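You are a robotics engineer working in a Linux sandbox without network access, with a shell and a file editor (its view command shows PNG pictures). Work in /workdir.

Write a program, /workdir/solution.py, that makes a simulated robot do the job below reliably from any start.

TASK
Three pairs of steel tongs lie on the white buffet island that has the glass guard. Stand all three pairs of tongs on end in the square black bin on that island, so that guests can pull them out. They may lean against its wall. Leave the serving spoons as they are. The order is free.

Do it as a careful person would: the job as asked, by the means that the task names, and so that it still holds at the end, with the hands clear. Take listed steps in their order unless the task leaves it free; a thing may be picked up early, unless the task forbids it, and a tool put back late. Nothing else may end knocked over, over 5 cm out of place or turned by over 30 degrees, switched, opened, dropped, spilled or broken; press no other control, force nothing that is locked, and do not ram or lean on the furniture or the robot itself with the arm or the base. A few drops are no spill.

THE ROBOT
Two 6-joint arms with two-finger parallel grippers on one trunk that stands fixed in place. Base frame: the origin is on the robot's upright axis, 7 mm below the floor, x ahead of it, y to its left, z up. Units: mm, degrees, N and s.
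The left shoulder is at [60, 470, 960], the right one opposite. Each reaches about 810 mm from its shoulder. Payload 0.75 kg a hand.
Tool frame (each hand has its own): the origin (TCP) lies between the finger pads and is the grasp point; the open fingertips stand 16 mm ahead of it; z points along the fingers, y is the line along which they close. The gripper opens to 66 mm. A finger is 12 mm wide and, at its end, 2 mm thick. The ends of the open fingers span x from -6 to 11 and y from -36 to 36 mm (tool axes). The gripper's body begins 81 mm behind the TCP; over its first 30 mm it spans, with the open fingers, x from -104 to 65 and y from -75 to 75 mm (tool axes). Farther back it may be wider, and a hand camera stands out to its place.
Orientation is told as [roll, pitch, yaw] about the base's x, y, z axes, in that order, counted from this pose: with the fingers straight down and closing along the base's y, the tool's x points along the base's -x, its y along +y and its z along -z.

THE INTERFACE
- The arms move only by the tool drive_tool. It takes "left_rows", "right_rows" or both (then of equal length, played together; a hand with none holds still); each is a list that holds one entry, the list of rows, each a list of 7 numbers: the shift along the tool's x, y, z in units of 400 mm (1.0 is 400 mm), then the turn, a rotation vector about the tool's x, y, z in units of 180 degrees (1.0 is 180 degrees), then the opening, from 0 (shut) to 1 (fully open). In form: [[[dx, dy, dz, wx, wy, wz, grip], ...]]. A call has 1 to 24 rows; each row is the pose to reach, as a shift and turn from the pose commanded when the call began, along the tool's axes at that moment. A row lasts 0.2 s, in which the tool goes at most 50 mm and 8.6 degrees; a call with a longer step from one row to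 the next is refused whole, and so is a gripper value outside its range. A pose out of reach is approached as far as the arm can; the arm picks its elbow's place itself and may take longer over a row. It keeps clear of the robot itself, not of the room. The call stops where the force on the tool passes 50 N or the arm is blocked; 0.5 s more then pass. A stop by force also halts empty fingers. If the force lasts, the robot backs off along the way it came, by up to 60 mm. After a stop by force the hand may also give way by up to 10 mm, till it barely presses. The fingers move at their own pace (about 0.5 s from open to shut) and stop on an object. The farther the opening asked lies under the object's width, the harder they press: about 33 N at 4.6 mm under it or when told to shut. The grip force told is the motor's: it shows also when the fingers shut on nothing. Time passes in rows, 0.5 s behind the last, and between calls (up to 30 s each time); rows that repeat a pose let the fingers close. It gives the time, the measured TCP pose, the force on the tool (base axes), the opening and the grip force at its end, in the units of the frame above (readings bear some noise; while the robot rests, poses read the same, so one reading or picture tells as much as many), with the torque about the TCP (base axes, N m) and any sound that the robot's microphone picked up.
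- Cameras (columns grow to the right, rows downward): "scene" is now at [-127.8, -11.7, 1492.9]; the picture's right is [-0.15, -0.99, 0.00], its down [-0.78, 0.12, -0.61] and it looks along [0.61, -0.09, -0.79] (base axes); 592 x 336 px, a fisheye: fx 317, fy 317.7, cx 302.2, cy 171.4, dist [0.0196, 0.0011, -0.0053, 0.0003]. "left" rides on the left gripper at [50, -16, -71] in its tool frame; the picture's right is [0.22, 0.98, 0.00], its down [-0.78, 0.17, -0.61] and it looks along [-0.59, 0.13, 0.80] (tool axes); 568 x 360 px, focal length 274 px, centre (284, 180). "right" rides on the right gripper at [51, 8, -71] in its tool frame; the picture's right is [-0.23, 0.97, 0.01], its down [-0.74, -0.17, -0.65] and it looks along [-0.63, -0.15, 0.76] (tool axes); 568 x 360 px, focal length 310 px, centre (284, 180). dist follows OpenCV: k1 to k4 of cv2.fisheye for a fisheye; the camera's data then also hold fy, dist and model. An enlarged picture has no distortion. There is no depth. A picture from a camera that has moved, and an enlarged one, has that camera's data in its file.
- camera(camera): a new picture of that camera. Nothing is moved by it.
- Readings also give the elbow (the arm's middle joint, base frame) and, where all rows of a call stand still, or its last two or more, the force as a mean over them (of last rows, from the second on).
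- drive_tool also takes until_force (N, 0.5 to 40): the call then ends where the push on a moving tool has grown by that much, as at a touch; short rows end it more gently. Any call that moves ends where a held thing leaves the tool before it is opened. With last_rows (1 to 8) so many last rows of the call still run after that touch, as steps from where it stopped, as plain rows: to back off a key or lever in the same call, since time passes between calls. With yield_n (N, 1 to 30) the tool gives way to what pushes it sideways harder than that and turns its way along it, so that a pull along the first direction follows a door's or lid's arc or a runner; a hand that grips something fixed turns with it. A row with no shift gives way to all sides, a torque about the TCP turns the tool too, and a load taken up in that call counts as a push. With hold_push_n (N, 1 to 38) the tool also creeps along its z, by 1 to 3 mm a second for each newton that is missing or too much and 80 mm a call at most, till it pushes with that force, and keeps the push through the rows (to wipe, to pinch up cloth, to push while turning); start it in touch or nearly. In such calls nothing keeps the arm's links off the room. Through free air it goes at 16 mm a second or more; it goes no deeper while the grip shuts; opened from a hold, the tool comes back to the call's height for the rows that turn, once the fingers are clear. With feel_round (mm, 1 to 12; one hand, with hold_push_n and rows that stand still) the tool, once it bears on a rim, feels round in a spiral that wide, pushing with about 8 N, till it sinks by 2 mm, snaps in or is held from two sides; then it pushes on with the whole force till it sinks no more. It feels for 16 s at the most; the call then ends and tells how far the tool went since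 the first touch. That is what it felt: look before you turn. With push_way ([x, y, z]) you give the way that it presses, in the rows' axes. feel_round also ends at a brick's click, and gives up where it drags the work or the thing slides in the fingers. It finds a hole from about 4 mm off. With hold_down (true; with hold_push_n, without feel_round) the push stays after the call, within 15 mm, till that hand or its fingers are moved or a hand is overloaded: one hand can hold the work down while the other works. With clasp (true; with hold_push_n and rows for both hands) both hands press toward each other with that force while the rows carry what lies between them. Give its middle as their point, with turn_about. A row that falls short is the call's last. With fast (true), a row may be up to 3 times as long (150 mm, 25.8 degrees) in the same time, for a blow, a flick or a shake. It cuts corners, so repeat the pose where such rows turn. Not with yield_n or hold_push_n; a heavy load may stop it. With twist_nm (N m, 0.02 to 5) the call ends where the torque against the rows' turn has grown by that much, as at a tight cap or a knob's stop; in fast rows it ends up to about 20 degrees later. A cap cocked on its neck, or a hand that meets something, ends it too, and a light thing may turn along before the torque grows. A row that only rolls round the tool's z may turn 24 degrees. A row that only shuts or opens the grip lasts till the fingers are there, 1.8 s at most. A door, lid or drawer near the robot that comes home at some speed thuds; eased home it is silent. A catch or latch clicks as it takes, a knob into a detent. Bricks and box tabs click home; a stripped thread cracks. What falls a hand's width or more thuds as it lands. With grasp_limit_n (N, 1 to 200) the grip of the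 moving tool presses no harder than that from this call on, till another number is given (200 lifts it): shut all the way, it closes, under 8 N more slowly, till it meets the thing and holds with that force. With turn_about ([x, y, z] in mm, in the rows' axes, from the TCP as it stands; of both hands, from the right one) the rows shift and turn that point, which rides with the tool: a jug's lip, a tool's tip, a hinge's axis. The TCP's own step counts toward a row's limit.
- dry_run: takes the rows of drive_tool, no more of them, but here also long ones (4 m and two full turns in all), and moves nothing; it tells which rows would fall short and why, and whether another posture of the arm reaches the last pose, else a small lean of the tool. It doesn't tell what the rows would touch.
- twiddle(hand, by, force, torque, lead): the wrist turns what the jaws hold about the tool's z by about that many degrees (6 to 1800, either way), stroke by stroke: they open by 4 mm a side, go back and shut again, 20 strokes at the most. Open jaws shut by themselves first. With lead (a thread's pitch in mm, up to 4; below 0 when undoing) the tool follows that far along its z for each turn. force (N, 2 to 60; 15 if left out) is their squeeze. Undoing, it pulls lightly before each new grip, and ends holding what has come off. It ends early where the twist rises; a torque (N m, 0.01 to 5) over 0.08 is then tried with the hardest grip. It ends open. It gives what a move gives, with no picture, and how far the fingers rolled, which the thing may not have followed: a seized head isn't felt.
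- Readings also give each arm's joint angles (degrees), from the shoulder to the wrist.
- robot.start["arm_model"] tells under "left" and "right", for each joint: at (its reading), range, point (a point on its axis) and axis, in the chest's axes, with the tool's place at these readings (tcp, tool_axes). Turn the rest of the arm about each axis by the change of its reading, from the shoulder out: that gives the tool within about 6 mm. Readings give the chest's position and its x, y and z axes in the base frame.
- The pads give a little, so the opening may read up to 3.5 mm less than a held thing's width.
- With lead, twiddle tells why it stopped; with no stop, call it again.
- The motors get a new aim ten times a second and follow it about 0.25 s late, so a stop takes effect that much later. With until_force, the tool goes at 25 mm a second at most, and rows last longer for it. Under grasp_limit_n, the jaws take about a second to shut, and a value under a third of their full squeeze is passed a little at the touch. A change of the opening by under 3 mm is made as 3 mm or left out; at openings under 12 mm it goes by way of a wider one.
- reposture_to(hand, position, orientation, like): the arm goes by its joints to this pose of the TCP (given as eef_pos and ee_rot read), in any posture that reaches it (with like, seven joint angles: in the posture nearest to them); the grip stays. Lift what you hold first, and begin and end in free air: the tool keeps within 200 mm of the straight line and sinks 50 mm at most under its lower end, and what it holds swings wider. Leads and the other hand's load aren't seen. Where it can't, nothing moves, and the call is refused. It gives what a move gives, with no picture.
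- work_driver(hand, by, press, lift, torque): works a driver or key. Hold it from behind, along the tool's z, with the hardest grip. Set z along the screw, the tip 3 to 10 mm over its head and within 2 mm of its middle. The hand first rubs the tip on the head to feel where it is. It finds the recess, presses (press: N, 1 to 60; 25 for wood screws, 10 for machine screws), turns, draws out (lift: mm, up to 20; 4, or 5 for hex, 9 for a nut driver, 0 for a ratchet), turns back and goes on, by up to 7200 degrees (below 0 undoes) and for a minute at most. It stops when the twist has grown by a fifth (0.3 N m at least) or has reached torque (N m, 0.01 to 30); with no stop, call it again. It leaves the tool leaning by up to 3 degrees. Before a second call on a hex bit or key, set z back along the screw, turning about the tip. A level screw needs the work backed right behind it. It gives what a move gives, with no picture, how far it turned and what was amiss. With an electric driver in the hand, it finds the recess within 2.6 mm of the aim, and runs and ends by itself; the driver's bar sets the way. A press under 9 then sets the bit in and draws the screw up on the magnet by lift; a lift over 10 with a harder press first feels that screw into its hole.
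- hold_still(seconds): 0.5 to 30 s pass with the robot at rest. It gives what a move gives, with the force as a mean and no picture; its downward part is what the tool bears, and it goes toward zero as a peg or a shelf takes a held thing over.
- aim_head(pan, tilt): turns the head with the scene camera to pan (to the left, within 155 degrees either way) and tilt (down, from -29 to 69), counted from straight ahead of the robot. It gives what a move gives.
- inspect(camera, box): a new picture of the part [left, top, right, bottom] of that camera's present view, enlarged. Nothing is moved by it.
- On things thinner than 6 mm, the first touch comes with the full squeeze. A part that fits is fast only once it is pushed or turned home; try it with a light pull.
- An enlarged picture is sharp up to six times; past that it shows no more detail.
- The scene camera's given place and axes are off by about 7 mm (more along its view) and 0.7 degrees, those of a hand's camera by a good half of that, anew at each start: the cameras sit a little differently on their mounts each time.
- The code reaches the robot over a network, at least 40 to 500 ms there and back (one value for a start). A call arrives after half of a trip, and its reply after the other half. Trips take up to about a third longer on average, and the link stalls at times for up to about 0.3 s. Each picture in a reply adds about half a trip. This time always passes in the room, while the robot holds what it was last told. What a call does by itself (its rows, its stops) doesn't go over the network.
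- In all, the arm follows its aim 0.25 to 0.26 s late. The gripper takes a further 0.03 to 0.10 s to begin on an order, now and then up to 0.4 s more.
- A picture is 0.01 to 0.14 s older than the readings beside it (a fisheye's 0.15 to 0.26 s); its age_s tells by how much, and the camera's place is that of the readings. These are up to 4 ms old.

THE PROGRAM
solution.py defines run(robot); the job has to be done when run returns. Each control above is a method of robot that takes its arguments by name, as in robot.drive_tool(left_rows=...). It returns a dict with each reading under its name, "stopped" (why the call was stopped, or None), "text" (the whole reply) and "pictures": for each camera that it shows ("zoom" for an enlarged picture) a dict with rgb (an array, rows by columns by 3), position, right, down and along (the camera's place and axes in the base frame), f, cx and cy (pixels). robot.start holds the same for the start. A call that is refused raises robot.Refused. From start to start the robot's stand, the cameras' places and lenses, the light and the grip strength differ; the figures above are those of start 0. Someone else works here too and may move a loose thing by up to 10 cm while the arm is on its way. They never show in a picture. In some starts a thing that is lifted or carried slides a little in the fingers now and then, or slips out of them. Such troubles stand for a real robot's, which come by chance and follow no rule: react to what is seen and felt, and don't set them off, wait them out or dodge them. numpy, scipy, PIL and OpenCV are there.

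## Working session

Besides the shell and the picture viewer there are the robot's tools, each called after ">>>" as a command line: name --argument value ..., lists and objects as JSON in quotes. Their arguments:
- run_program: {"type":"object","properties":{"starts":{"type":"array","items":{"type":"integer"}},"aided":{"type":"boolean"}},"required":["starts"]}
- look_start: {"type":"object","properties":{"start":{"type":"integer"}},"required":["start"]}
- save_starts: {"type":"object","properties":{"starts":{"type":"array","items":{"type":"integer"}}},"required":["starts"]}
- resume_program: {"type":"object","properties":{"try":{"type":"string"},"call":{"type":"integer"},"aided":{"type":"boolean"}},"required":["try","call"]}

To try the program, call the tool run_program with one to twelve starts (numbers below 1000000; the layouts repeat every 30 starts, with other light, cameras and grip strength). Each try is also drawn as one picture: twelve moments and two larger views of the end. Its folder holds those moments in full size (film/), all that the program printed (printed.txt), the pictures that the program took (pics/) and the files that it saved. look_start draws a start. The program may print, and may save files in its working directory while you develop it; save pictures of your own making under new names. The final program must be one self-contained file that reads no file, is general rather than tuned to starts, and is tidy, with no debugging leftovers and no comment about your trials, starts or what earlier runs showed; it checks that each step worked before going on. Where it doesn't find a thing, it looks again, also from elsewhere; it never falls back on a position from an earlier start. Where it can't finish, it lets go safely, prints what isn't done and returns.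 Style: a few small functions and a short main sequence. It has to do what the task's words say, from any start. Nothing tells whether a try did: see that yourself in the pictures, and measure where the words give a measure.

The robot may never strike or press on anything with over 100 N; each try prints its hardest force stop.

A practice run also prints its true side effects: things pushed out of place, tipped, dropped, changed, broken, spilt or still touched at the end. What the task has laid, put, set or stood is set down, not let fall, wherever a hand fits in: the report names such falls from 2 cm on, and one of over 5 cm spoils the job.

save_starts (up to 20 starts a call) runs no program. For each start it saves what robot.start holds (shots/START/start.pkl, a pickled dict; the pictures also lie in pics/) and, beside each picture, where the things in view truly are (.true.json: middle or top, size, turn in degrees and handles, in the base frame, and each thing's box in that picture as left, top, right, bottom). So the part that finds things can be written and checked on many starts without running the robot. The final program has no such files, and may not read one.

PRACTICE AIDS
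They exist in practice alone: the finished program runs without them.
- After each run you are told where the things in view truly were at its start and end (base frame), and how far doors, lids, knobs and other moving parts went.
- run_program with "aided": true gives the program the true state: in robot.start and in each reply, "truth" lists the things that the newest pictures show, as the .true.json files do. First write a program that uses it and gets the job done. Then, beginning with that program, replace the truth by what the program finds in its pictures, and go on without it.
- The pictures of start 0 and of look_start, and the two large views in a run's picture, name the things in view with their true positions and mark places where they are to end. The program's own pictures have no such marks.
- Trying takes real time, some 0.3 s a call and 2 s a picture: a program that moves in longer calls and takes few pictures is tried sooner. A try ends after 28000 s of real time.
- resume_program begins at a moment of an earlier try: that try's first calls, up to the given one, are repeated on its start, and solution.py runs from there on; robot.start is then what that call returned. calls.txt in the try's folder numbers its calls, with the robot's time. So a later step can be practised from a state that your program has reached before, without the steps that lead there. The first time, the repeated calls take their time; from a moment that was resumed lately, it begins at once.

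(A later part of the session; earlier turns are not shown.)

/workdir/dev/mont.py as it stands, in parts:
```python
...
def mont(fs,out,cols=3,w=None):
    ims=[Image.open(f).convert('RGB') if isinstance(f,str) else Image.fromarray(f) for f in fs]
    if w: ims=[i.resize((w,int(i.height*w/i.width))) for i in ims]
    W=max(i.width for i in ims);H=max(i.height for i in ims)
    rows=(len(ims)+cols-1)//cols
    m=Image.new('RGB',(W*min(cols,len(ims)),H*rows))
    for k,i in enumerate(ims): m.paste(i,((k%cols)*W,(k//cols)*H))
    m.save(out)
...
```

View /workdir/pics/m.png

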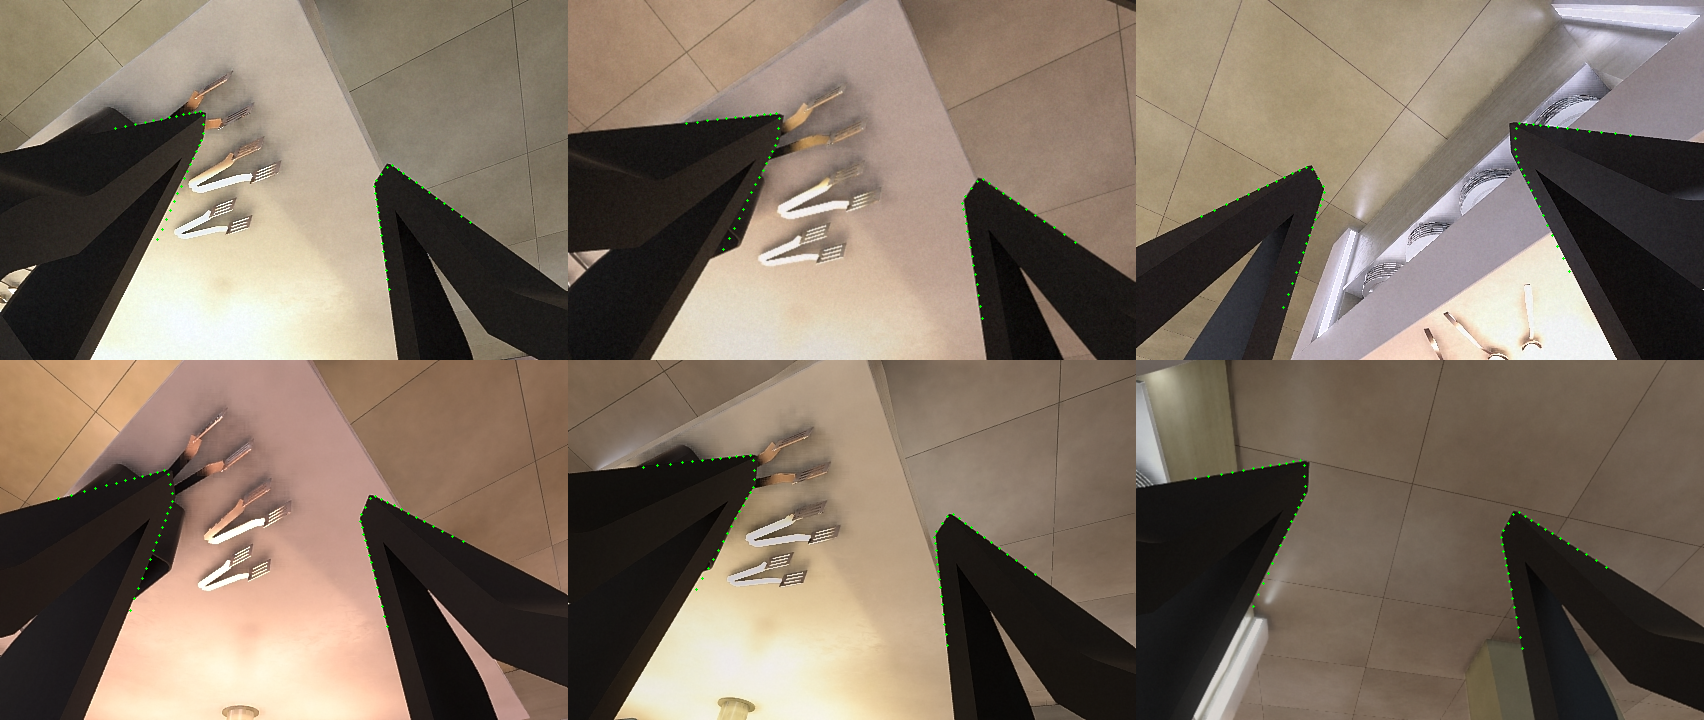

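```bash
cd /workdir && ls && ls dev runs shots | head -100 && cat dev/vis.py && cat dev/xlib.py
```

```text
dev
pics
runs
shots
solution.py
start0
dev:
geo.py
glass.py
grid.py
mont.py
t1.py
t2.py
t3.py
vis.py
xlib.py

runs:
002_start1
004_start1
005_start31
006_start0
006_start10
006_start13
006_start14
006_start3
006_start8
007_start1
008_start11
008_start16
008_start2
008_start3
008_start4
008_start9

shots:
0
1
10
11
12
13
14
15
16
17
18
19
2
20
21
22
23
24
25
26
27
28
29
3
4
5
6
7
8
9
import numpy as np, cv2
from scipy.spatial.transform import Rotation as Rot
RNG=np.random.default_rng(0)
def turn(axes,angles): return Rot.from_euler(axes,angles,degrees=True).as_matrix()
def outline(lines,step):
    points,ways=[],[]
    for line in lines:
        line=np.array(line,float)
        for a,b in zip(line,line[1:]):
            length=np.linalg.norm(b-a);n=max(1,round(length/step))
            points+=[a+(b-a)*(i+.5)/n for i in range(n)];ways+=[(b-a)/length]*n
    return np.array([points,ways],np.float32)
def tongs_lines(squeeze=0):
    handle=[(x,y,0) for x,y in [(-4,0),(-9,5),(2,16.2),(96.4,26.8),(117,35)]]
    inner=[(8,2.1,0),(101,12.1,0),(121,22,0)]
    paddle=[(x,27.8,z) for x,z in [(117,-17),(117,17),(178,17),(178,-17),(117,-17)]]
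    slots=[[(127,27.8,z),(169,27.8,z)] for z in(-10.5,-1,8.5)]
    arm=[np.array(l)@turn('z',-squeeze/2).T for l in [handle,inner,paddle]+slots]
    return arm+[l*[1,-1,1] for l in arm]
def lying(p): return np.array(p)@turn('y',-4.6).T+[-90,0,7.5]
LYING=outline([lying(l) for l in tongs_lines()],6)
def bin_lines():
    out=[];rings=[]
    for a,b,z in((67,77.5,139),(52,61,2)):
        for s in(1,-1):
            out+=[[(s*a,10-b,z),(s*a,b-10,z)],[(10-a,s*b,z),(a-10,s*b,z)]]
        rings.append([(s*(a-3.5),t*(b-3.5),z) for s in(1,-1) for t in(1,-1)])
    return out+list(zip(*rings))
class View:
    def __init__(s,pic,blurs=(1,3),noise=6):
        s.pic=pic;s.eye=np.array(pic['position'],float)
        s.K=np.array([[pic['f'],0,pic['cx']],[0,pic['f'],pic['cy']],[0,0,1]])@np.array([pic['right'],pic['down'],pic['along']])
        im=cv2.GaussianBlur(pic['rgb'].astype(np.float32),(0,0),1.0)
        g=cv2.Sobel(im,-1,1,0)+1j*cv2.Sobel(im,-1,0,1)
        d=-(g*g).sum(2);e=np.abs(d)
        c=noise*max(np.median(e),15)
        F=d/np.sqrt((e+c)*(cv2.dilate(e,np.ones((5,5)))+c))
        F=np.dstack([F.real,F.imag])
        F=sum(cv2.GaussianBlur(F,(0,0),b) for b in blurs)
        F[[0,-1]]=0;F[:,[0,-1]]=0;s.F=F;s.c=c
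    def pixels(s,P):
        c=(P-s.eye)@s.K.T;return c[...,:2]/np.maximum(c[...,2:],1)
    def match(s,shape,q):
        if len(q)>2000:return np.concatenate([s.match(shape,q[i:i+2000]) for i in range(0,len(q),2000)])
        M=(s.K@turn('xyz',q[:,3:6])*q[:,6,None,None]).astype(np.float32).transpose(1,0,2)
        x,y,z=M@shape[0].T+((q[:,:3]-s.eye)@s.K.T).T[:,:,None].astype(np.float32)
        a,b,c=M@shape[1].T
        z=np.maximum(z,1);x/=z;y/=z;a-=x*c;b-=y*c
        h,w=s.F.shape[:2]
        f=s.F.reshape(-1,2).take(y.clip(0,h-1).astype(np.int32)*w+x.clip(0,w-1).astype(np.int32),axis=0)
        return ((f[...,0]*(a*a-b*b)+f[...,1]*2*a*b)/(a*a+b*b+1e-6)).mean(1)
    def fit(s,shape,guess,spread,tries=6000,pull=0.01,n=100,gens=70):
        guess,spread=np.array(guess,float),np.array(spread,float)
        worth=lambda z:s.match(shape,guess+spread*z)-pull*(z**2).sum(1)-(np.maximum(np.abs(z)-1,0)**2).sum(1)
        z=RNG.uniform(-1,1,(tries,7))*(spread>0);w=worth(z);i=np.argsort(-w)[:n];z,w=z[i],w[i]
        for _ in range(gens):
            lead=z[RNG.choice(np.argsort(-w)[:n//5],n)]
            t=z+RNG.uniform(.3,1,(n,1))*(lead-z+z[RNG.permutation(n)]-z[RNG.permutation(n)])
            wt=worth(t);b=wt>w;z[b],w[b]=t[b],wt[b]
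        q=guess+spread*z[w.argmax()]
        return q,s.match(shape,q[None])[0]
def place(q,P):return q[:3]+q[6]*np.array(P)@turn('xyz',q[3:6]).T
def draw(im,view,shape,q,col=(0,255,0)):
    for u,v in view.pixels(place(q,shape[0])):
        if abs(u)<5000 and abs(v)<5000:cv2.circle(im,(int(u),int(v)),1,col,-1)
def true_q(t,zt):
    k=t['size'][2]/180;a=t['yaw']+90;R=turn('z',a)
    p=np.array(t['centre'])+R@[k*.5,-k*19.5,0]*[1,1,0];return np.array([p[0],p[1],zt,0,0,a,k])
import numpy as np, cv2, pickle
from scipy.spatial.transform import Rotation as Rot
np.set_printoptions(precision=1,suppress=True,linewidth=200)
R0=np.diag([-1.,1,-1])
def project(pic,P):
    P=np.atleast_2d(P)-pic['position']
    c=P@np.array([pic['right'],pic['down'],pic['along']]).T
    x=c[:,:2]/c[:,2:]
    if pic.get('model')=='fisheye':
        r=np.linalg.norm(x,axis=1,keepdims=True)+1e-9;t=np.arctan(r);k=pic['dist']
        x=x*t*(1+k[0]*t**2+k[1]*t**4+k[2]*t**6+k[3]*t**8)/r
    return x*[pic['f'],pic.get('fy',pic['f'])]+[pic['cx'],pic['cy']]
def ori(az,tilt,roll=0): return Rot.from_euler('xyz',[0,-tilt,az],degrees=True).as_matrix()@R0@Rot.from_euler('z',roll,degrees=True).as_matrix()
class X:
    def __init__(s,robot,hand='left'):
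        s.robot=robot;s.st=dict(robot.start);s.log=[('start',{},robot.start)];s.hand=hand;s.g=1.
    def call(s,n,**k):
        r=getattr(s.robot,n)(**k);s.log.append((n,k,r));s.st.update(r);return r
    def pose(s):
        return np.array(s.st[s.hand+'_eef_pos']),Rot.from_euler('xyz',s.st[s.hand+'_ee_rot'],degrees=True).as_matrix()@R0
    def move(s,p1=None,R1=None,g=None,step=35,hold=0,tag='',**k):
        p,R=s.pose();p1=p if p1 is None else np.array(p1,float);R1=R if R1 is None else R1
        if g is not None:s.g=g
        d=R.T@(p1-p);w=Rot.from_matrix(R.T@R1).as_rotvec(degrees=True)
        n=min(24,int(max(np.linalg.norm(d)/step,np.linalg.norm(w)/7))+1)
        rows=[[*(d*(i+1)/n/400),*(w*(i+1)/n/180),s.g] for i in range(n)];rows+=[rows[-1]]*hold
        r=s.call('drive_tool',**{s.hand+'_rows':[rows]},**k);p,R=s.pose();h=s.hand
        extra=[l for l in r['text'].split('\n') if not l.startswith(('left_','right_','chest','clock','head')) and 'allow a turn' not in l]
        print(f"{tag:8s} t={r['clock']} p={p} err={p-p1} ang={Rot.from_matrix(R@R1.T).as_rotvec(degrees=True)} F={r[h+'_ft_force']} w={r[h+'_grip_width']} gf={r[h+'_grasp_force']}",r['stopped'] or '',*extra)
        return r
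    def aim(s,c):
        d=np.array(c)-[-128,0,1493]
        s.call('aim_head',pan=float(np.degrees(np.arctan2(d[1],d[0]))),tilt=float(np.degrees(np.arctan2(-d[2],np.hypot(d[0],d[1])))))
        r=s.call('camera',camera='scene');s.pic=r['pictures']['scene'];return r
    def zoom(s,c,h=70):
        u,v=project(s.pic,np.array(c))[0]
        return s.call('inspect',camera='scene',box=[max(0,int(u-h)),max(0,int(v-h)),min(592,int(u+h)),min(336,int(v+h))])
    def show(s,r,near=None):
        for t in r.get('truth',[]):
            if near is None or np.linalg.norm(np.array(t['centre'])-near)<110:
                if 'tongs' in t['name'] or near is None: print('      ',t['name'],{k:v for k,v in t.items() if k in('centre','yaw','tilt','pivot','now','axis','foot_top_z')})
def tong_frame(t):
    k=t['size'][2]/180;az=t['yaw']-90
    a=np.radians(az);u=np.array([np.cos(a),np.sin(a),0]);v=np.array([-u[1],u[0],0])
    piv=np.array(t['centre'])+k*(89.5*u+19.5*v)-[0,0,8*k]
    return piv,az,u,v,k
```

```bash
cd /workdir && cat solution.py && cat dev/t1.py dev/t2.py dev/t3.py dev/mont.py
```

```text
import numpy as np, cv2, pickle
from scipy.spatial.transform import Rotation as Rot
np.set_printoptions(precision=1,suppress=True,linewidth=200)
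R0=np.diag([-1.,1,-1])
def project(pic,P):
    P=np.atleast_2d(P)-pic['position']
    c=P@np.array([pic['right'],pic['down'],pic['along']]).T
    x=c[:,:2]/c[:,2:]
    if pic.get('model')=='fisheye':
        r=np.linalg.norm(x,axis=1,keepdims=True)+1e-9;t=np.arctan(r);k=pic['dist']
        x=x*t*(1+k[0]*t**2+k[1]*t**4+k[2]*t**6+k[3]*t**8)/r
    return x*[pic['f'],pic.get('fy',pic['f'])]+[pic['cx'],pic['cy']]
def ori(az,tilt,roll=0): return Rot.from_euler('xyz',[0,-tilt,az],degrees=True).as_matrix()@R0@Rot.from_euler('z',roll,degrees=True).as_matrix()
class X:
    def __init__(s,robot,hand='left'):
        s.robot=robot;s.st=dict(robot.start);s.log=[('start',{},robot.start)];s.hand=hand;s.g=1.
    def call(s,n,**k):
        r=getattr(s.robot,n)(**k);s.log.append((n,k,r));s.st.update(r);return r
    def pose(s):
        return np.array(s.st[s.hand+'_eef_pos']),Rot.from_euler('xyz',s.st[s.hand+'_ee_rot'],degrees=True).as_matrix()@R0
    def move(s,p1=None,R1=None,g=None,step=35,hold=0,tag='',**k):
        p,R=s.pose();p1=p if p1 is None else np.array(p1,float);R1=R if R1 is None else R1
        if g is not None:s.g=g
        d=R.T@(p1-p);w=Rot.from_matrix(R.T@R1).as_rotvec(degrees=True)
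        n=min(24,int(max(np.linalg.norm(d)/step,np.linalg.norm(w)/7))+1)
        rows=[[*(d*(i+1)/n/400),*(w*(i+1)/n/180),s.g] for i in range(n)];rows+=[rows[-1]]*hold
        r=s.call('drive_tool',**{s.hand+'_rows':[rows]},**k);p,R=s.pose();h=s.hand
        extra=[l for l in r['text'].split('\n') if not l.startswith(('left_','right_','chest','clock','head')) and 'allow a turn' not in l]
        print(f"{tag:8s} t={r['clock']} p={p} err={p-p1} ang={Rot.from_matrix(R@R1.T).as_rotvec(degrees=True)} F={r[h+'_ft_force']} w={r[h+'_grip_width']} gf={r[h+'_grasp_force']}",r['stopped'] or '',*extra)
        return r
    def aim(s,c):
        d=np.array(c)-[-128,0,1493]
        s.call('aim_head',pan=float(np.degrees(np.arctan2(d[1],d[0]))),tilt=float(np.degrees(np.arctan2(-d[2],np.hypot(d[0],d[1])))))
        r=s.call('camera',camera='scene');s.pic=r['pictures']['scene'];return r
    def zoom(s,c,h=70):
        u,v=project(s.pic,np.array(c))[0]
        return s.call('inspect',camera='scene',box=[max(0,int(u-h)),max(0,int(v-h)),min(592,int(u+h)),min(336,int(v+h))])
    def show(s,r,near=None):
        for t in r.get('truth',[]):
            if near is None or np.linalg.norm(np.array(t['centre'])-near)<110:
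                if 'tongs' in t['name'] or near is None: print('      ',t['name'],{k:v for k,v in t.items() if k in('centre','yaw','tilt','pivot','now','axis','foot_top_z')})
def tong_frame(t):
    k=t['size'][2]/180;az=t['yaw']-90
    a=np.radians(az);u=np.array([np.cos(a),np.sin(a),0]);v=np.array([-u[1],u[0],0])
    piv=np.array(t['centre'])+k*(89.5*u+19.5*v)-[0,0,8*k]
    return piv,az,u,v,k
import numpy as np, cv2
from scipy.spatial.transform import Rotation as Rot
RNG=np.random.default_rng(0)
def turn(axes,angles): return Rot.from_euler(axes,angles,degrees=True).as_matrix()
def outline(lines,step):
    points,ways=[],[]
    for line in lines:
        line=np.array(line,float)
        for a,b in zip(line,line[1:]):
            length=np.linalg.norm(b-a);n=max(1,round(length/step))
            points+=[a+(b-a)*(i+.5)/n for i in range(n)];ways+=[(b-a)/length]*n
    return np.array([points,ways],np.float32)
def tongs_lines(squeeze=0):
    handle=[(x,y,0) for x,y in [(-4,0),(-9,5),(2,16.2),(96.4,26.8),(117,35)]]
    inner=[(8,2.1,0),(101,12.1,0),(121,22,0)]
    paddle=[(x,27.8,z) for x,z in [(117,-17),(117,17),(178,17),(178,-17),(117,-17)]]
    slots=[[(127,27.8,z),(169,27.8,z)] for z in(-10.5,-1,8.5)]
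    arm=[np.array(l)@turn('z',-squeeze/2).T for l in [handle,inner,paddle]+slots]
    return arm+[l*[1,-1,1] for l in arm]
def lying(p): return np.array(p)@turn('y',-4.6).T+[-90,0,7.5]
LYING=outline([lying(l) for l in tongs_lines()],6)
def bin_lines():
    out=[];rings=[]
    for a,b,z in((67,77.5,139),(52,61,2)):
        for s in(1,-1):
            out+=[[(s*a,10-b,z),(s*a,b-10,z)],[(10-a,s*b,z),(a-10,s*b,z)]]
        rings.append([(s*(a-3.5),t*(b-3.5),z) for s in(1,-1) for t in(1,-1)])
    return out+list(zip(*rings))
class View:
    def __init__(s,pic,blurs=(1,3),noise=6):
        s.pic=pic;s.eye=np.array(pic['position'],float)
        s.K=np.array([[pic['f'],0,pic['cx']],[0,pic['f'],pic['cy']],[0,0,1]])@np.array([pic['right'],pic['down'],pic['along']])
        im=cv2.GaussianBlur(pic['rgb'].astype(np.float32),(0,0),1.0)
        g=cv2.Sobel(im,-1,1,0)+1j*cv2.Sobel(im,-1,0,1)
        d=-(g*g).sum(2);e=np.abs(d)
        c=noise*max(np.median(e),15)
        F=d/np.sqrt((e+c)*(cv2.dilate(e,np.ones((5,5)))+c))
        F=np.dstack([F.real,F.imag])
        F=sum(cv2.GaussianBlur(F,(0,0),b) for b in blurs)
        F[[0,-1]]=0;F[:,[0,-1]]=0;s.F=F;s.c=c
    def pixels(s,P):
        c=(P-s.eye)@s.K.T;return c[...,:2]/np.maximum(c[...,2:],1)
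    def match(s,shape,q):
        if len(q)>2000:return np.concatenate([s.match(shape,q[i:i+2000]) for i in range(0,len(q),2000)])
        M=(s.K@turn('xyz',q[:,3:6])*q[:,6,None,None]).astype(np.float32).transpose(1,0,2)
        x,y,z=M@shape[0].T+((q[:,:3]-s.eye)@s.K.T).T[:,:,None].astype(np.float32)
        a,b,c=M@shape[1].T
        z=np.maximum(z,1);x/=z;y/=z;a-=x*c;b-=y*c
        h,w=s.F.shape[:2]
        f=s.F.reshape(-1,2).take(y.clip(0,h-1).astype(np.int32)*w+x.clip(0,w-1).astype(np.int32),axis=0)
        return ((f[...,0]*(a*a-b*b)+f[...,1]*2*a*b)/(a*a+b*b+1e-6)).mean(1)
    def fit(s,shape,guess,spread,tries=6000,pull=0.01,n=100,gens=70):
        guess,spread=np.array(guess,float),np.array(spread,float)
        worth=lambda z:s.match(shape,guess+spread*z)-pull*(z**2).sum(1)-(np.maximum(np.abs(z)-1,0)**2).sum(1)
        z=RNG.uniform(-1,1,(tries,7))*(spread>0);w=worth(z);i=np.argsort(-w)[:n];z,w=z[i],w[i]
        for _ in range(gens):
            lead=z[RNG.choice(np.argsort(-w)[:n//5],n)]
            t=z+RNG.uniform(.3,1,(n,1))*(lead-z+z[RNG.permutation(n)]-z[RNG.permutation(n)])
            wt=worth(t);b=wt>w;z[b],w[b]=t[b],wt[b]
        q=guess+spread*z[w.argmax()]
        return q,s.match(shape,q[None])[0]
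def place(q,P):return q[:3]+q[6]*np.array(P)@turn('xyz',q[3:6]).T
def draw(im,view,shape,q,col=(0,255,0)):
    for u,v in view.pixels(place(q,shape[0])):
        if abs(u)<5000 and abs(v)<5000:cv2.circle(im,(int(u),int(v)),1,col,-1)
def true_q(t,zt):
    k=t['size'][2]/180;a=t['yaw']+90;R=turn('z',a)
    p=np.array(t['centre'])+R@[k*.5,-k*19.5,0]*[1,1,0];return np.array([p[0],p[1],zt,0,0,a,k])
import io,contextlib
def run(robot):
    buf=io.StringIO()
    with contextlib.redirect_stdout(buf): go(robot)
    open('out.txt','w').write(buf.getvalue())
def go(robot):
    x=X(robot);x.move([300,470,1158],ori(0,0));r=x.aim([450,100,980])
    B=[t for t in r['truth'] if 'bin' in t['name']][0];zt=B['foot_top_z'][0]
    t=true_q(sorted([t for t in r['truth'] if t['name']=='pastry tongs'],key=lambda t:t['centre'][0])[0],zt)
    az=t[5]+180;k=t[6];R=ori(az,30);u=-turn('z',t[5])[:,0]
    g=place(t,lying([38,0,0]))
    x.move(g-70*u+[0,0,150],ori(az,15),tag='pre');x.move(g-60*u+[0,0,70],ori(az,20),tag='pre')
    v=View(x.call('camera',camera='left')['pictures']['left'])
    q,s=v.fit(LYING,t,[25,25,15,6,6,8,0],tries=20000);print(q-t,s)
    R=turn('xyz',q[3:6])@ori(180,30);g=place(q,lying([38,0,0]))-R@[2,0,8]
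    x.move(g+[0,0,25],R,g=.85);x.move(g+[0,0,12],R)
    x.move(g-[0,0,10],R,until_force=5,step=3,tag='touch')
    r=x.move(g=0,hold=3,tag='shut');w=r['left_grip_width']
    def rep(tag):
        r=x.zoom(x.pose()[0]-[0,0,50],60);p,R_=x.pose()
        for a in r['truth']:
            if 'pivot' in a and np.linalg.norm(a['pivot']-p)<70:
                print('##',tag,'lean',round(np.degrees(np.arcsin(a['axis'][2]))),'now',a['now'],'w',x.st['left_grip_width'],'tilt',round(np.degrees(np.arccos(-R_[2,2]))),'h',round(p[2]-zt),'piv',R_.T@(a['pivot']-p))
        x.call('camera',camera='left')
    x.move(g-15*u+[0,0,60],R);rep('firm')
    x.move(g=0,hold=4,grasp_limit_n=1);rep('lim1')
    x.move(g-50*u+[0,0,170],R,step=15);rep('up')
    x.move(g-70*u+[0,0,170],ori(az,12),step=15);rep('pitch')
    x.move(g=0,hold=4,grasp_limit_n=200);rep('firm')
    x.move(g=(w+7.5*k)/66,hold=4);rep('pos')
    x.move(g=0,hold=4,grasp_limit_n=200);rep('firm')
    x.move(g-70*u+[0,0,170],ori(az,30))
    x.move(g-40*u+[0,0,300],ori(az,60));rep('high')
    pickle.dump(x.log,open('log.pkl','wb'))
from vis import *
from mont import mont
import pickle,glob,time
np.set_printoptions(precision=1,suppress=True,linewidth=200)
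ims=[];ims2=[]
for f in sorted(glob.glob('/workdir/runs/006*/log.pkl')):
    log=pickle.load(open(f,'rb'));print(f)
    z=[r for n,k,r in log if n=='inspect'][0]
    B=[t for t in z['truth'] if 'bin' in t['name']][0];zt=B['foot_top_z'][0]
    T=[true_q(t,zt) for t in sorted(z['truth'],key=lambda t:t['centre'][0]) if t['name']=='pastry tongs']
    v=View(z['pictures']['zoom']);im=v.pic['rgb'].copy()
    for t in T:
        t0=time.time();q,s=v.fit(LYING,t,[35,35,0,0,0,15,.08]);draw(im,v,LYING,q);print('  scene',(q-t)*[1,1,1,1,1,1,100],round(s,2),round(time.time()-t0,2),int(v.c))
    ims.append(im)
    H=[(log[i-1][2],k['camera'],r) for i,(n,k,r) in enumerate(log) if n=='camera' and k['camera']!='scene']
    for (m,h,r),i in zip(H,[0,0,1,1,2]):
        v=View(r['pictures'][h]);im=v.pic['rgb'].copy();tcp=np.array(m[h+'_eef_pos'])
        sh=np.concatenate([[place(t,LYING[0])-tcp,LYING[1]@turn('z',t[5]).T] for t in T],1).astype(np.float32)
        q,s=v.fit(sh,[*tcp,0,0,0,1],[18,18,18,8,8,8,0],tries=20000,n=200,gens=120);draw(im,v,sh,q);print('  hand',i,q[:3]-tcp,q[3:6],round(s,2));ims2.append(im)
mont(ims,'/workdir/pics/m.png',3);mont(ims2,'/workdir/pics/m1.png',5,380)
from vis import *
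from mont import mont
import pickle,glob,time
from scipy.optimize import minimize
np.set_printoptions(precision=1,suppress=True,linewidth=200)
# bin shape from picked points (005 zoom 007) 
import json
from scipy.optimize import least_squares
from xlib import project
data=[]
for f in sorted(glob.glob('/workdir/runs/006*/log.pkl')):
    log=pickle.load(open(f,'rb'))
    z=[r for n,k,r in log if n=='inspect'][0]
    B=[t for t in z['truth'] if 'bin' in t['name']][0];zt=B['foot_top_z'][0]
    T=[true_q(t,zt) for t in sorted(z['truth'],key=lambda t:t['centre'][0]) if t['name']=='pastry tongs']
    v=View(z['pictures']['zoom'],blurs=(.7,1.5))
    Q=np.array([v.fit(LYING,t,[35,35,0,0,0,15,.08])[0] for t in T[:2]]);d=(Q-T[:2]).mean(0)
    data.append((v,np.array([B['centre'][0]+d[0],B['centre'][1]+d[1],zt,0,0,B['yaw'],B['size'][2]/139+d[6]])))
def shape(a2,b2,c):
    out=[];rings=[]
    for a,b,z in((67,77.5,139),(a2,b2,1)):
        for s in(1,-1): out+=[[(s*a,12-b,z),(s*a,b-12,z)],[(12-a,s*b,z),(a-12,s*b,z)]]
        rings.append([(s*(a-c),t*(b-c),z) for s in(1,-1) for t in(1,-1)])
    return outline(out+list(zip(*rings)),8)
for a2,b2,c in[(56,67,4.5),(56,69,4.5),(57,67,4.5),(58,67,4.5),(58,69,4.5),(60,69,4.5),(60,71,4.5),(62,72,4.5),(58,68,5.5),(58,68,4)]:
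    r=[v.fit(shape(a2,b2,c),q,[10,10,0,0,0,5,.04],pull=0) for v,q in data]
    print(a2,b2,c,np.mean([s for q,s in r]).round(3),np.mean([q-d[1] for (q,s),d in zip(r,data)],0)*[1,1,1,1,1,1,100])
R0=np.diag([-1.,1,-1])
for h in('left','right'):
    A=[]
    for s in range(30):
        d=pickle.load(open(f'/workdir/shots/{s}/start.pkl','rb'));R=turn('xyz',d[h+'_ee_rot'])@R0;p=d['pictures'][h]
        A.append([*(R.T@(p['position']-d[h+'_eef_pos'])),*(100*R.T@p['along']),100*(R.T@p['right'])[0],p['f']])
    print(h,np.min(A,0),np.max(A,0))
print([(pickle.load(open(f'/workdir/shots/{s}/start.pkl','rb'))['pictures']['scene']['position']).tolist() for s in range(6)])
print({(p['rgb'].shape,p.get('model')) for s in range(30) for p in pickle.load(open(f'/workdir/shots/{s}/start.pkl','rb'))['pictures'].values()})
from vis import *
from mont import mont
import pickle,glob,time
from scipy.optimize import least_squares
from scipy.ndimage import map_coordinates
np.set_printoptions(precision=1,suppress=True,linewidth=200)
R0=np.diag([-1.,1,-1]);V=[]
for s in range(30):
    d=pickle.load(open(f'/workdir/shots/{s}/start.pkl','rb'))
    for h in('left','right'):
        R=turn('xyz',d[h+'_ee_rot'])@R0;p=dict(d['pictures'][h]);p['position']=R.T@(p['position']-d[h+'_eef_pos'])
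        for k in('right','down','along'):p[k]=R.T@p[k]
        V.append(View(p,blurs=(1,3)))
def shape(m):
    l=np.array([(m[0],33,-25),(m[1],33,m[5]),(m[2],34,m[5]),(12,m[3],-15)])
    return outline([l,l*[1,-1,1]],3)
m=np.array([-20,-6,6,50,0,16.]);Q=np.tile([0,0,0,0,0,0,1.],(60,1))
best=None
for a in(-12,-18,-24,-30):
  for b in(42,47,52,57):
    mm=m.copy();mm[0]=a;mm[3]=b;sc=np.mean([v.fit(shape(mm),Q[0],[10,10,10,0,0,0,0],tries=1000,n=30,gens=20)[1] for v in V[:20]])
    if best is None or sc>best[0]:best=(sc,mm)
m=best[1];print(best)
for it in range(5):
    r=[v.fit(shape(m),[0,0,0,0,0,0,1],[14,14,14,0,0,0,0],tries=3000,n=50,gens=40) for v in V];Q=np.array([q for q,s in r])
    f=lambda m:np.mean([v.match(sh,q[None])[0] for sh in [shape(m)] for v,q in zip(V,Q)]);b=f(m)
    for k in range(300):
        t=m+RNG.normal(size=6)*RNG.choice([.2,.7,2])*(RNG.random(6)<.4);s=f(t)
        if s>b:b,m=s,t
    print(m,b,Q[:,:3].mean(0),Q[:,:3].std(0),min(s for q,s in r))
for s in(2,3,4,9,11,16):print(s,Q[2*s,:3],r[2*s][1])
ims=[]
for i in np.argsort([s for q,s in r])[[0,1,2,3,20,40]]:
    im=V[i].pic['rgb'].copy();draw(im,V[i],shape(m),Q[i]);ims.append(im)
mont(ims,'/workdir/pics/m.png',3)
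import sys
from PIL import Image
def mont(fs,out,cols=3,w=None):
    ims=[Image.open(f).convert('RGB') if isinstance(f,str) else Image.fromarray(f) for f in fs]
    if w: ims=[i.resize((w,int(i.height*w/i.width))) for i in ims]
    W=max(i.width for i in ims);H=max(i.height for i in ims)
    rows=(len(ims)+cols-1)//cols
    m=Image.new('RGB',(W*min(cols,len(ims)),H*rows))
    for k,i in enumerate(ims): m.paste(i,((k%cols)*W,(k//cols)*H))
    m.save(out)
if __name__=='__main__':
    mont(sys.argv[3:],'/workdir/pics/m.png',int(sys.argv[1]),int(sys.argv[2]) or None)
```

View /workdir/start0/pics/000_scene.png

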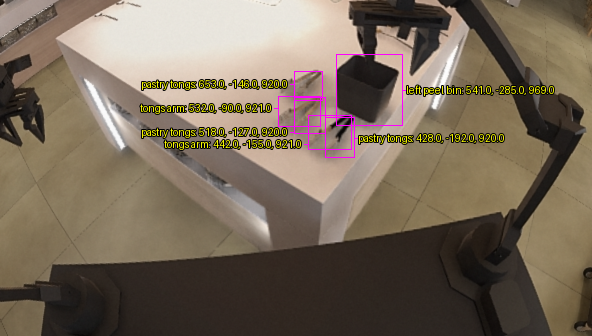

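```bash
cd /workdir && cat dev/geo.py | head -60; cat dev/glass.py | head -60; cd dev && python3 - <<'E'
import pickle,glob
from mont import mont
ims=[]
for f in sorted(glob.glob('/workdir/runs/006*/log.pkl')):
    log=pickle.load(open(f,'rb'));print(f,[(n,k.get('camera')) for n,k,r in log][:8])
    z=[r for n,k,r in log if n=='inspect']
    ims.append(z[0]['pictures']['zoom']['rgb'])
mont(ims,'/workdir/pics/m.png',3)
print(log[0][2]['arm_model'])
for t in z[0]['truth']:print(t)
E
```

```text
from xlib import *
import json
from scipy.optimize import least_squares
pic={k:np.array(v) for k,v in json.load(open('/workdir/runs/004_start1/pics/004_zoom.json')).items()}
obs={'ear':[(1266,537),(1311,573),(1060,66),(1098,93)],'notch':[(1263,566)]*2+[(1057,88)]*2,
'shoulder':[(1170,526),(1305,645),(968,56),(1092,153)],'oknee':[(650,718),(865,935),(485,208),(685,378)],
'iknee':[(683,787),(778,888),(518,262),(603,345)],'icorner':[(1196,586),(1215,600),(993,106),(1010,118)],
'ptn':[(530,688),(763,912),(383,171),(585,349)],'ptt':[(176,858),(404,1100),(61,301),(260,492)],'pbt':[(180,1027),(408,1272),(67,472),(262,663)],'pbn':[(524,862),(758,1082),(380,340),(582,520)],
's1n':[(470,765),(703,995),(330,238),(531,422)],'s2n':[(470,812),(700,1040),(330,285),(529,467)],'s3n':[(470,860),(697,1085),(330,330),(528,513)],
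's1t':[(232,882),(456,1122),(110,330),(308,521)],'s2t':[(232,930),(456,1170),(111,376),(308,568)],'s3t':[(232,978),(456,1215),(113,422),(308,615)]}
piv=[np.array([478,62,917.]),np.array([588,111,917.])]
def res(q):
    p=dict(pic);D=Rot.from_rotvec(q[:3],degrees=True).as_matrix()
    for k in('right','down','along'):p[k]=D@pic[k]
    r=[q[:3]*.3,(q[3:5]-138)*1.,(q[5:6]-4.6)*10]
    P=q[6:].reshape(-1,3)
    for (n,o),X in zip(obs.items(),P):
        for i in range(4):
            R=Rot.from_euler('yz',[-q[5],q[3+i//2]],degrees=True).as_matrix()
            r.append(project(p,piv[i//2]+R@(X*[1,-1 if i%2==0 else 1,1]))[0]-(np.array(o[i])/3+[59.67,9.67]))
    r.append((P[:6,2]-1)*2);r.append([(P[1,0]-1.5)*.2])
    return np.concatenate(r)
s=least_squares(res,np.r_[0,0,0,138,138,4.6,np.tile([50,10,0.],len(obs))])
print(s.x[:6],np.sqrt(np.mean(s.fun**2)))
for n,X in zip(obs,s.x[6:].reshape(-1,3)):print(n,X)
from xlib import *
import json
from scipy.optimize import least_squares
L=lambda n:{k:np.array(v) for k,v in json.load(open(f'/workdir/runs/007_start1/pics/{n}.json')).items()}
A,B,Lc,Rc=L('003_zoom'),L('004_zoom'),L('006_left'),L('009_right')
def ray(p,u,v):return p['along']+p['right']*(u/1.5-p['cx'])/p['f']+p['down']*(v/1.5-p['cy'])/p['f']
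def on(p,u,v,z):r=ray(p,u,v);return p['position']+r*(z-p['position'][2])/r[2]
a,b,c,d=on(A,88,456,910),on(A,466,886,910),on(A,596,886,910),on(B,1411-888,394,910)
print(a,b,c,d)
u=(d-c)/np.linalg.norm(d-c);v=(a-b)/np.linalg.norm(a-b);print(np.degrees(np.arctan2(u[1],u[0])),np.degrees(np.arctan2(v[1],v[0])))
t=np.linalg.lstsq(np.array([u,-v]).T,b-c,rcond=None)[0];O=c+t[0]*u;print('corner',O)
M=np.array([u,[-u[1],u[0],0],[0,0,1]]);f=lambda P:M@(np.array(P)-O)
print('size',f(a),f(d))
for z in(1260,1280,1300,1320,1340):print(z,f(on(A,548,358,z)),f(on(A,205,275,z)),f(on(B,1300-888,240,z)))
for z in(1180,1200,1220,1240,1260):print(z,f(on(A,497,480,z)),f(on(A,175,328,z)),f(on(A,605,472,z)),f(on(B,1330-888,295,z)))
for p,uv in((Rc,(704,380)),(Lc,(98,317))):
    r1,r2=ray(A,548,358),ray(p,*uv);t=np.linalg.lstsq(np.array([r1,-r2]).T,p['position']-A['position'],rcond=None)[0];print(f(A['position']+t[0]*r1),f(p['position']+t[1]*r2))
for P in([478,62,917],[588,111,917],[723,98,917],[533,6,979],[60,470,960],[60,-470,960]):print(f(P))
/workdir/runs/006_start0/log.pkl [('start', None), ('drive_tool', None), ('aim_head', None), ('camera', 'scene'), ('aim_head', None), ('camera', 'scene'), ('inspect', 'scene'), ('inspect', 'scene')]
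/workdir/runs/006_start10/log.pkl [('start', None), ('aim_head', None), ('camera', 'scene'), ('aim_head', None), ('camera', 'scene'), ('inspect', 'scene'), ('inspect', 'scene'), ('drive_tool', None)]
/workdir/runs/006_start13/log.pkl [('start', None), ('drive_tool', None), ('aim_head', None), ('camera', 'scene'), ('aim_head', None), ('camera', 'scene'), ('inspect', 'scene'), ('inspect', 'scene')]
/workdir/runs/006_start14/log.pkl [('start', None), ('drive_tool', None), ('aim_head', None), ('camera', 'scene'), ('aim_head', None), ('camera', 'scene'), ('inspect', 'scene'), ('inspect', 'scene')]
/workdir/runs/006_start3/log.pkl [('start', None), ('aim_head', None), ('camera', 'scene'), ('aim_head', None), ('camera', 'scene'), ('inspect', 'scene'), ('inspect', 'scene'), ('drive_tool', None)]
/workdir/runs/006_start8/log.pkl [('start', None), ('drive_tool', None), ('aim_head', None), ('camera', 'scene'), ('aim_head', None), ('camera', 'scene'), ('inspect', 'scene'), ('inspect', 'scene')]
{'left': {'at': [49.42, 11.19, 0.0, 46.3, -0.03, 123.21, 49.31], 'range': [[-175.0, 175.0], [-104.0, 70.0], [0.0, 0.0], [2.0, 178.0], [-175.0, 175.0], [-105.0, 126.0], [-175.0, 175.0]], 'point': [[60.0, 470.0, -48.0], [60.0, 470.0, 0.0], [60.0, 470.0, 0.0], [135.9, 381.4, 282.7], [245.6, 253.3, 390.2], [300.4, 189.2, 444.0], [299.6, 190.3, 339.2]], 'axis': [[0.0, 0.0, -1.0], [0.7595, 0.6505, 0.0], [0.0, 0.0, 0.0], [0.7595, 0.6505, 0.0], [-0.5485, 0.6405, -0.5374], [0.7593, 0.6507, 0.0005], [0.0076, -0.0096, 0.9999]], 'slides': [False, False, False, False, False, False, False], 'tcp': [299.0, 191.2, 244.2], 'tool_axes': [[-1.0, 0.0009, 0.0068], [0.0009, 1.0, 0.0096], [-0.0068, 0.0096, -0.9999]]}, 'right': {'at': [-0.02, -19.28, 0.0, 90.83, -0.09, 108.88, -0.13], 'range': [[-175.0, 175.0], [-104.0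, 70.0], [0.0, 0.0], [2.0, 178.0], [-175.0, 175.0], [-105.0, 126.0], [-175.0, 175.0]], 'point': [[60.0, -470.0, -48.1], [60.0, -470.0, 0.0], [60.0, -470.0, 0.0], [17.2, -470.0, 302.8], [206.9, -470.1, 366.1], [301.8, -470.1, 397.8], [301.0, -470.3, 293.0]], 'axis': [[0.0, 0.0, 1.0], [0.0004, 1.0, 0.0], [0.0, 0.0, 0.0], [0.0004, 1.0, 0.0], [0.9486, -0.0004, 0.3164], [0.0009, 1.0, -0.0016], [-0.0075, -0.0016, -1.0]], 'slides': [False, False, False, False, False, False, False], 'tcp': [300.3, -470.4, 198.0], 'tool_axes': [[-1.0, -0.0007, 0.0067], [-0.0007, 1.0, -0.0016], [-0.0067, -0.0016, -1.0]]}}
{'name': 'pastry tongs', 'centre': [442.0, 77.0, 907.0], 'size': [19.0, 30.0, 160.0], 'yaw': 45.0, 'tilt': 95, 'foot_top_z': [885.0, 929.0]}
{'name': 'left peel bin', 'centre': [549.0, -13.0, 956.0], 'size': [119.0, 138.0, 124.0], 'yaw': -31.0, 'tilt': 0, 'foot_top_z': [894.0, 1017.0]}
{'name': 'pastry tongs', 'centre': [525.0, 137.0, 907.0], 'size': [19.0, 30.0, 160.0], 'yaw': 45.0, 'tilt': 95, 'foot_top_z': [885.0, 929.0]}
{'name': 'pastry tongs', 'centre': [658.0, 118.0, 907.0], 'size': [19.0, 30.0, 160.0], 'yaw': 45.0, 'tilt': 95, 'foot_top_z': [885.0, 929.0]}
```

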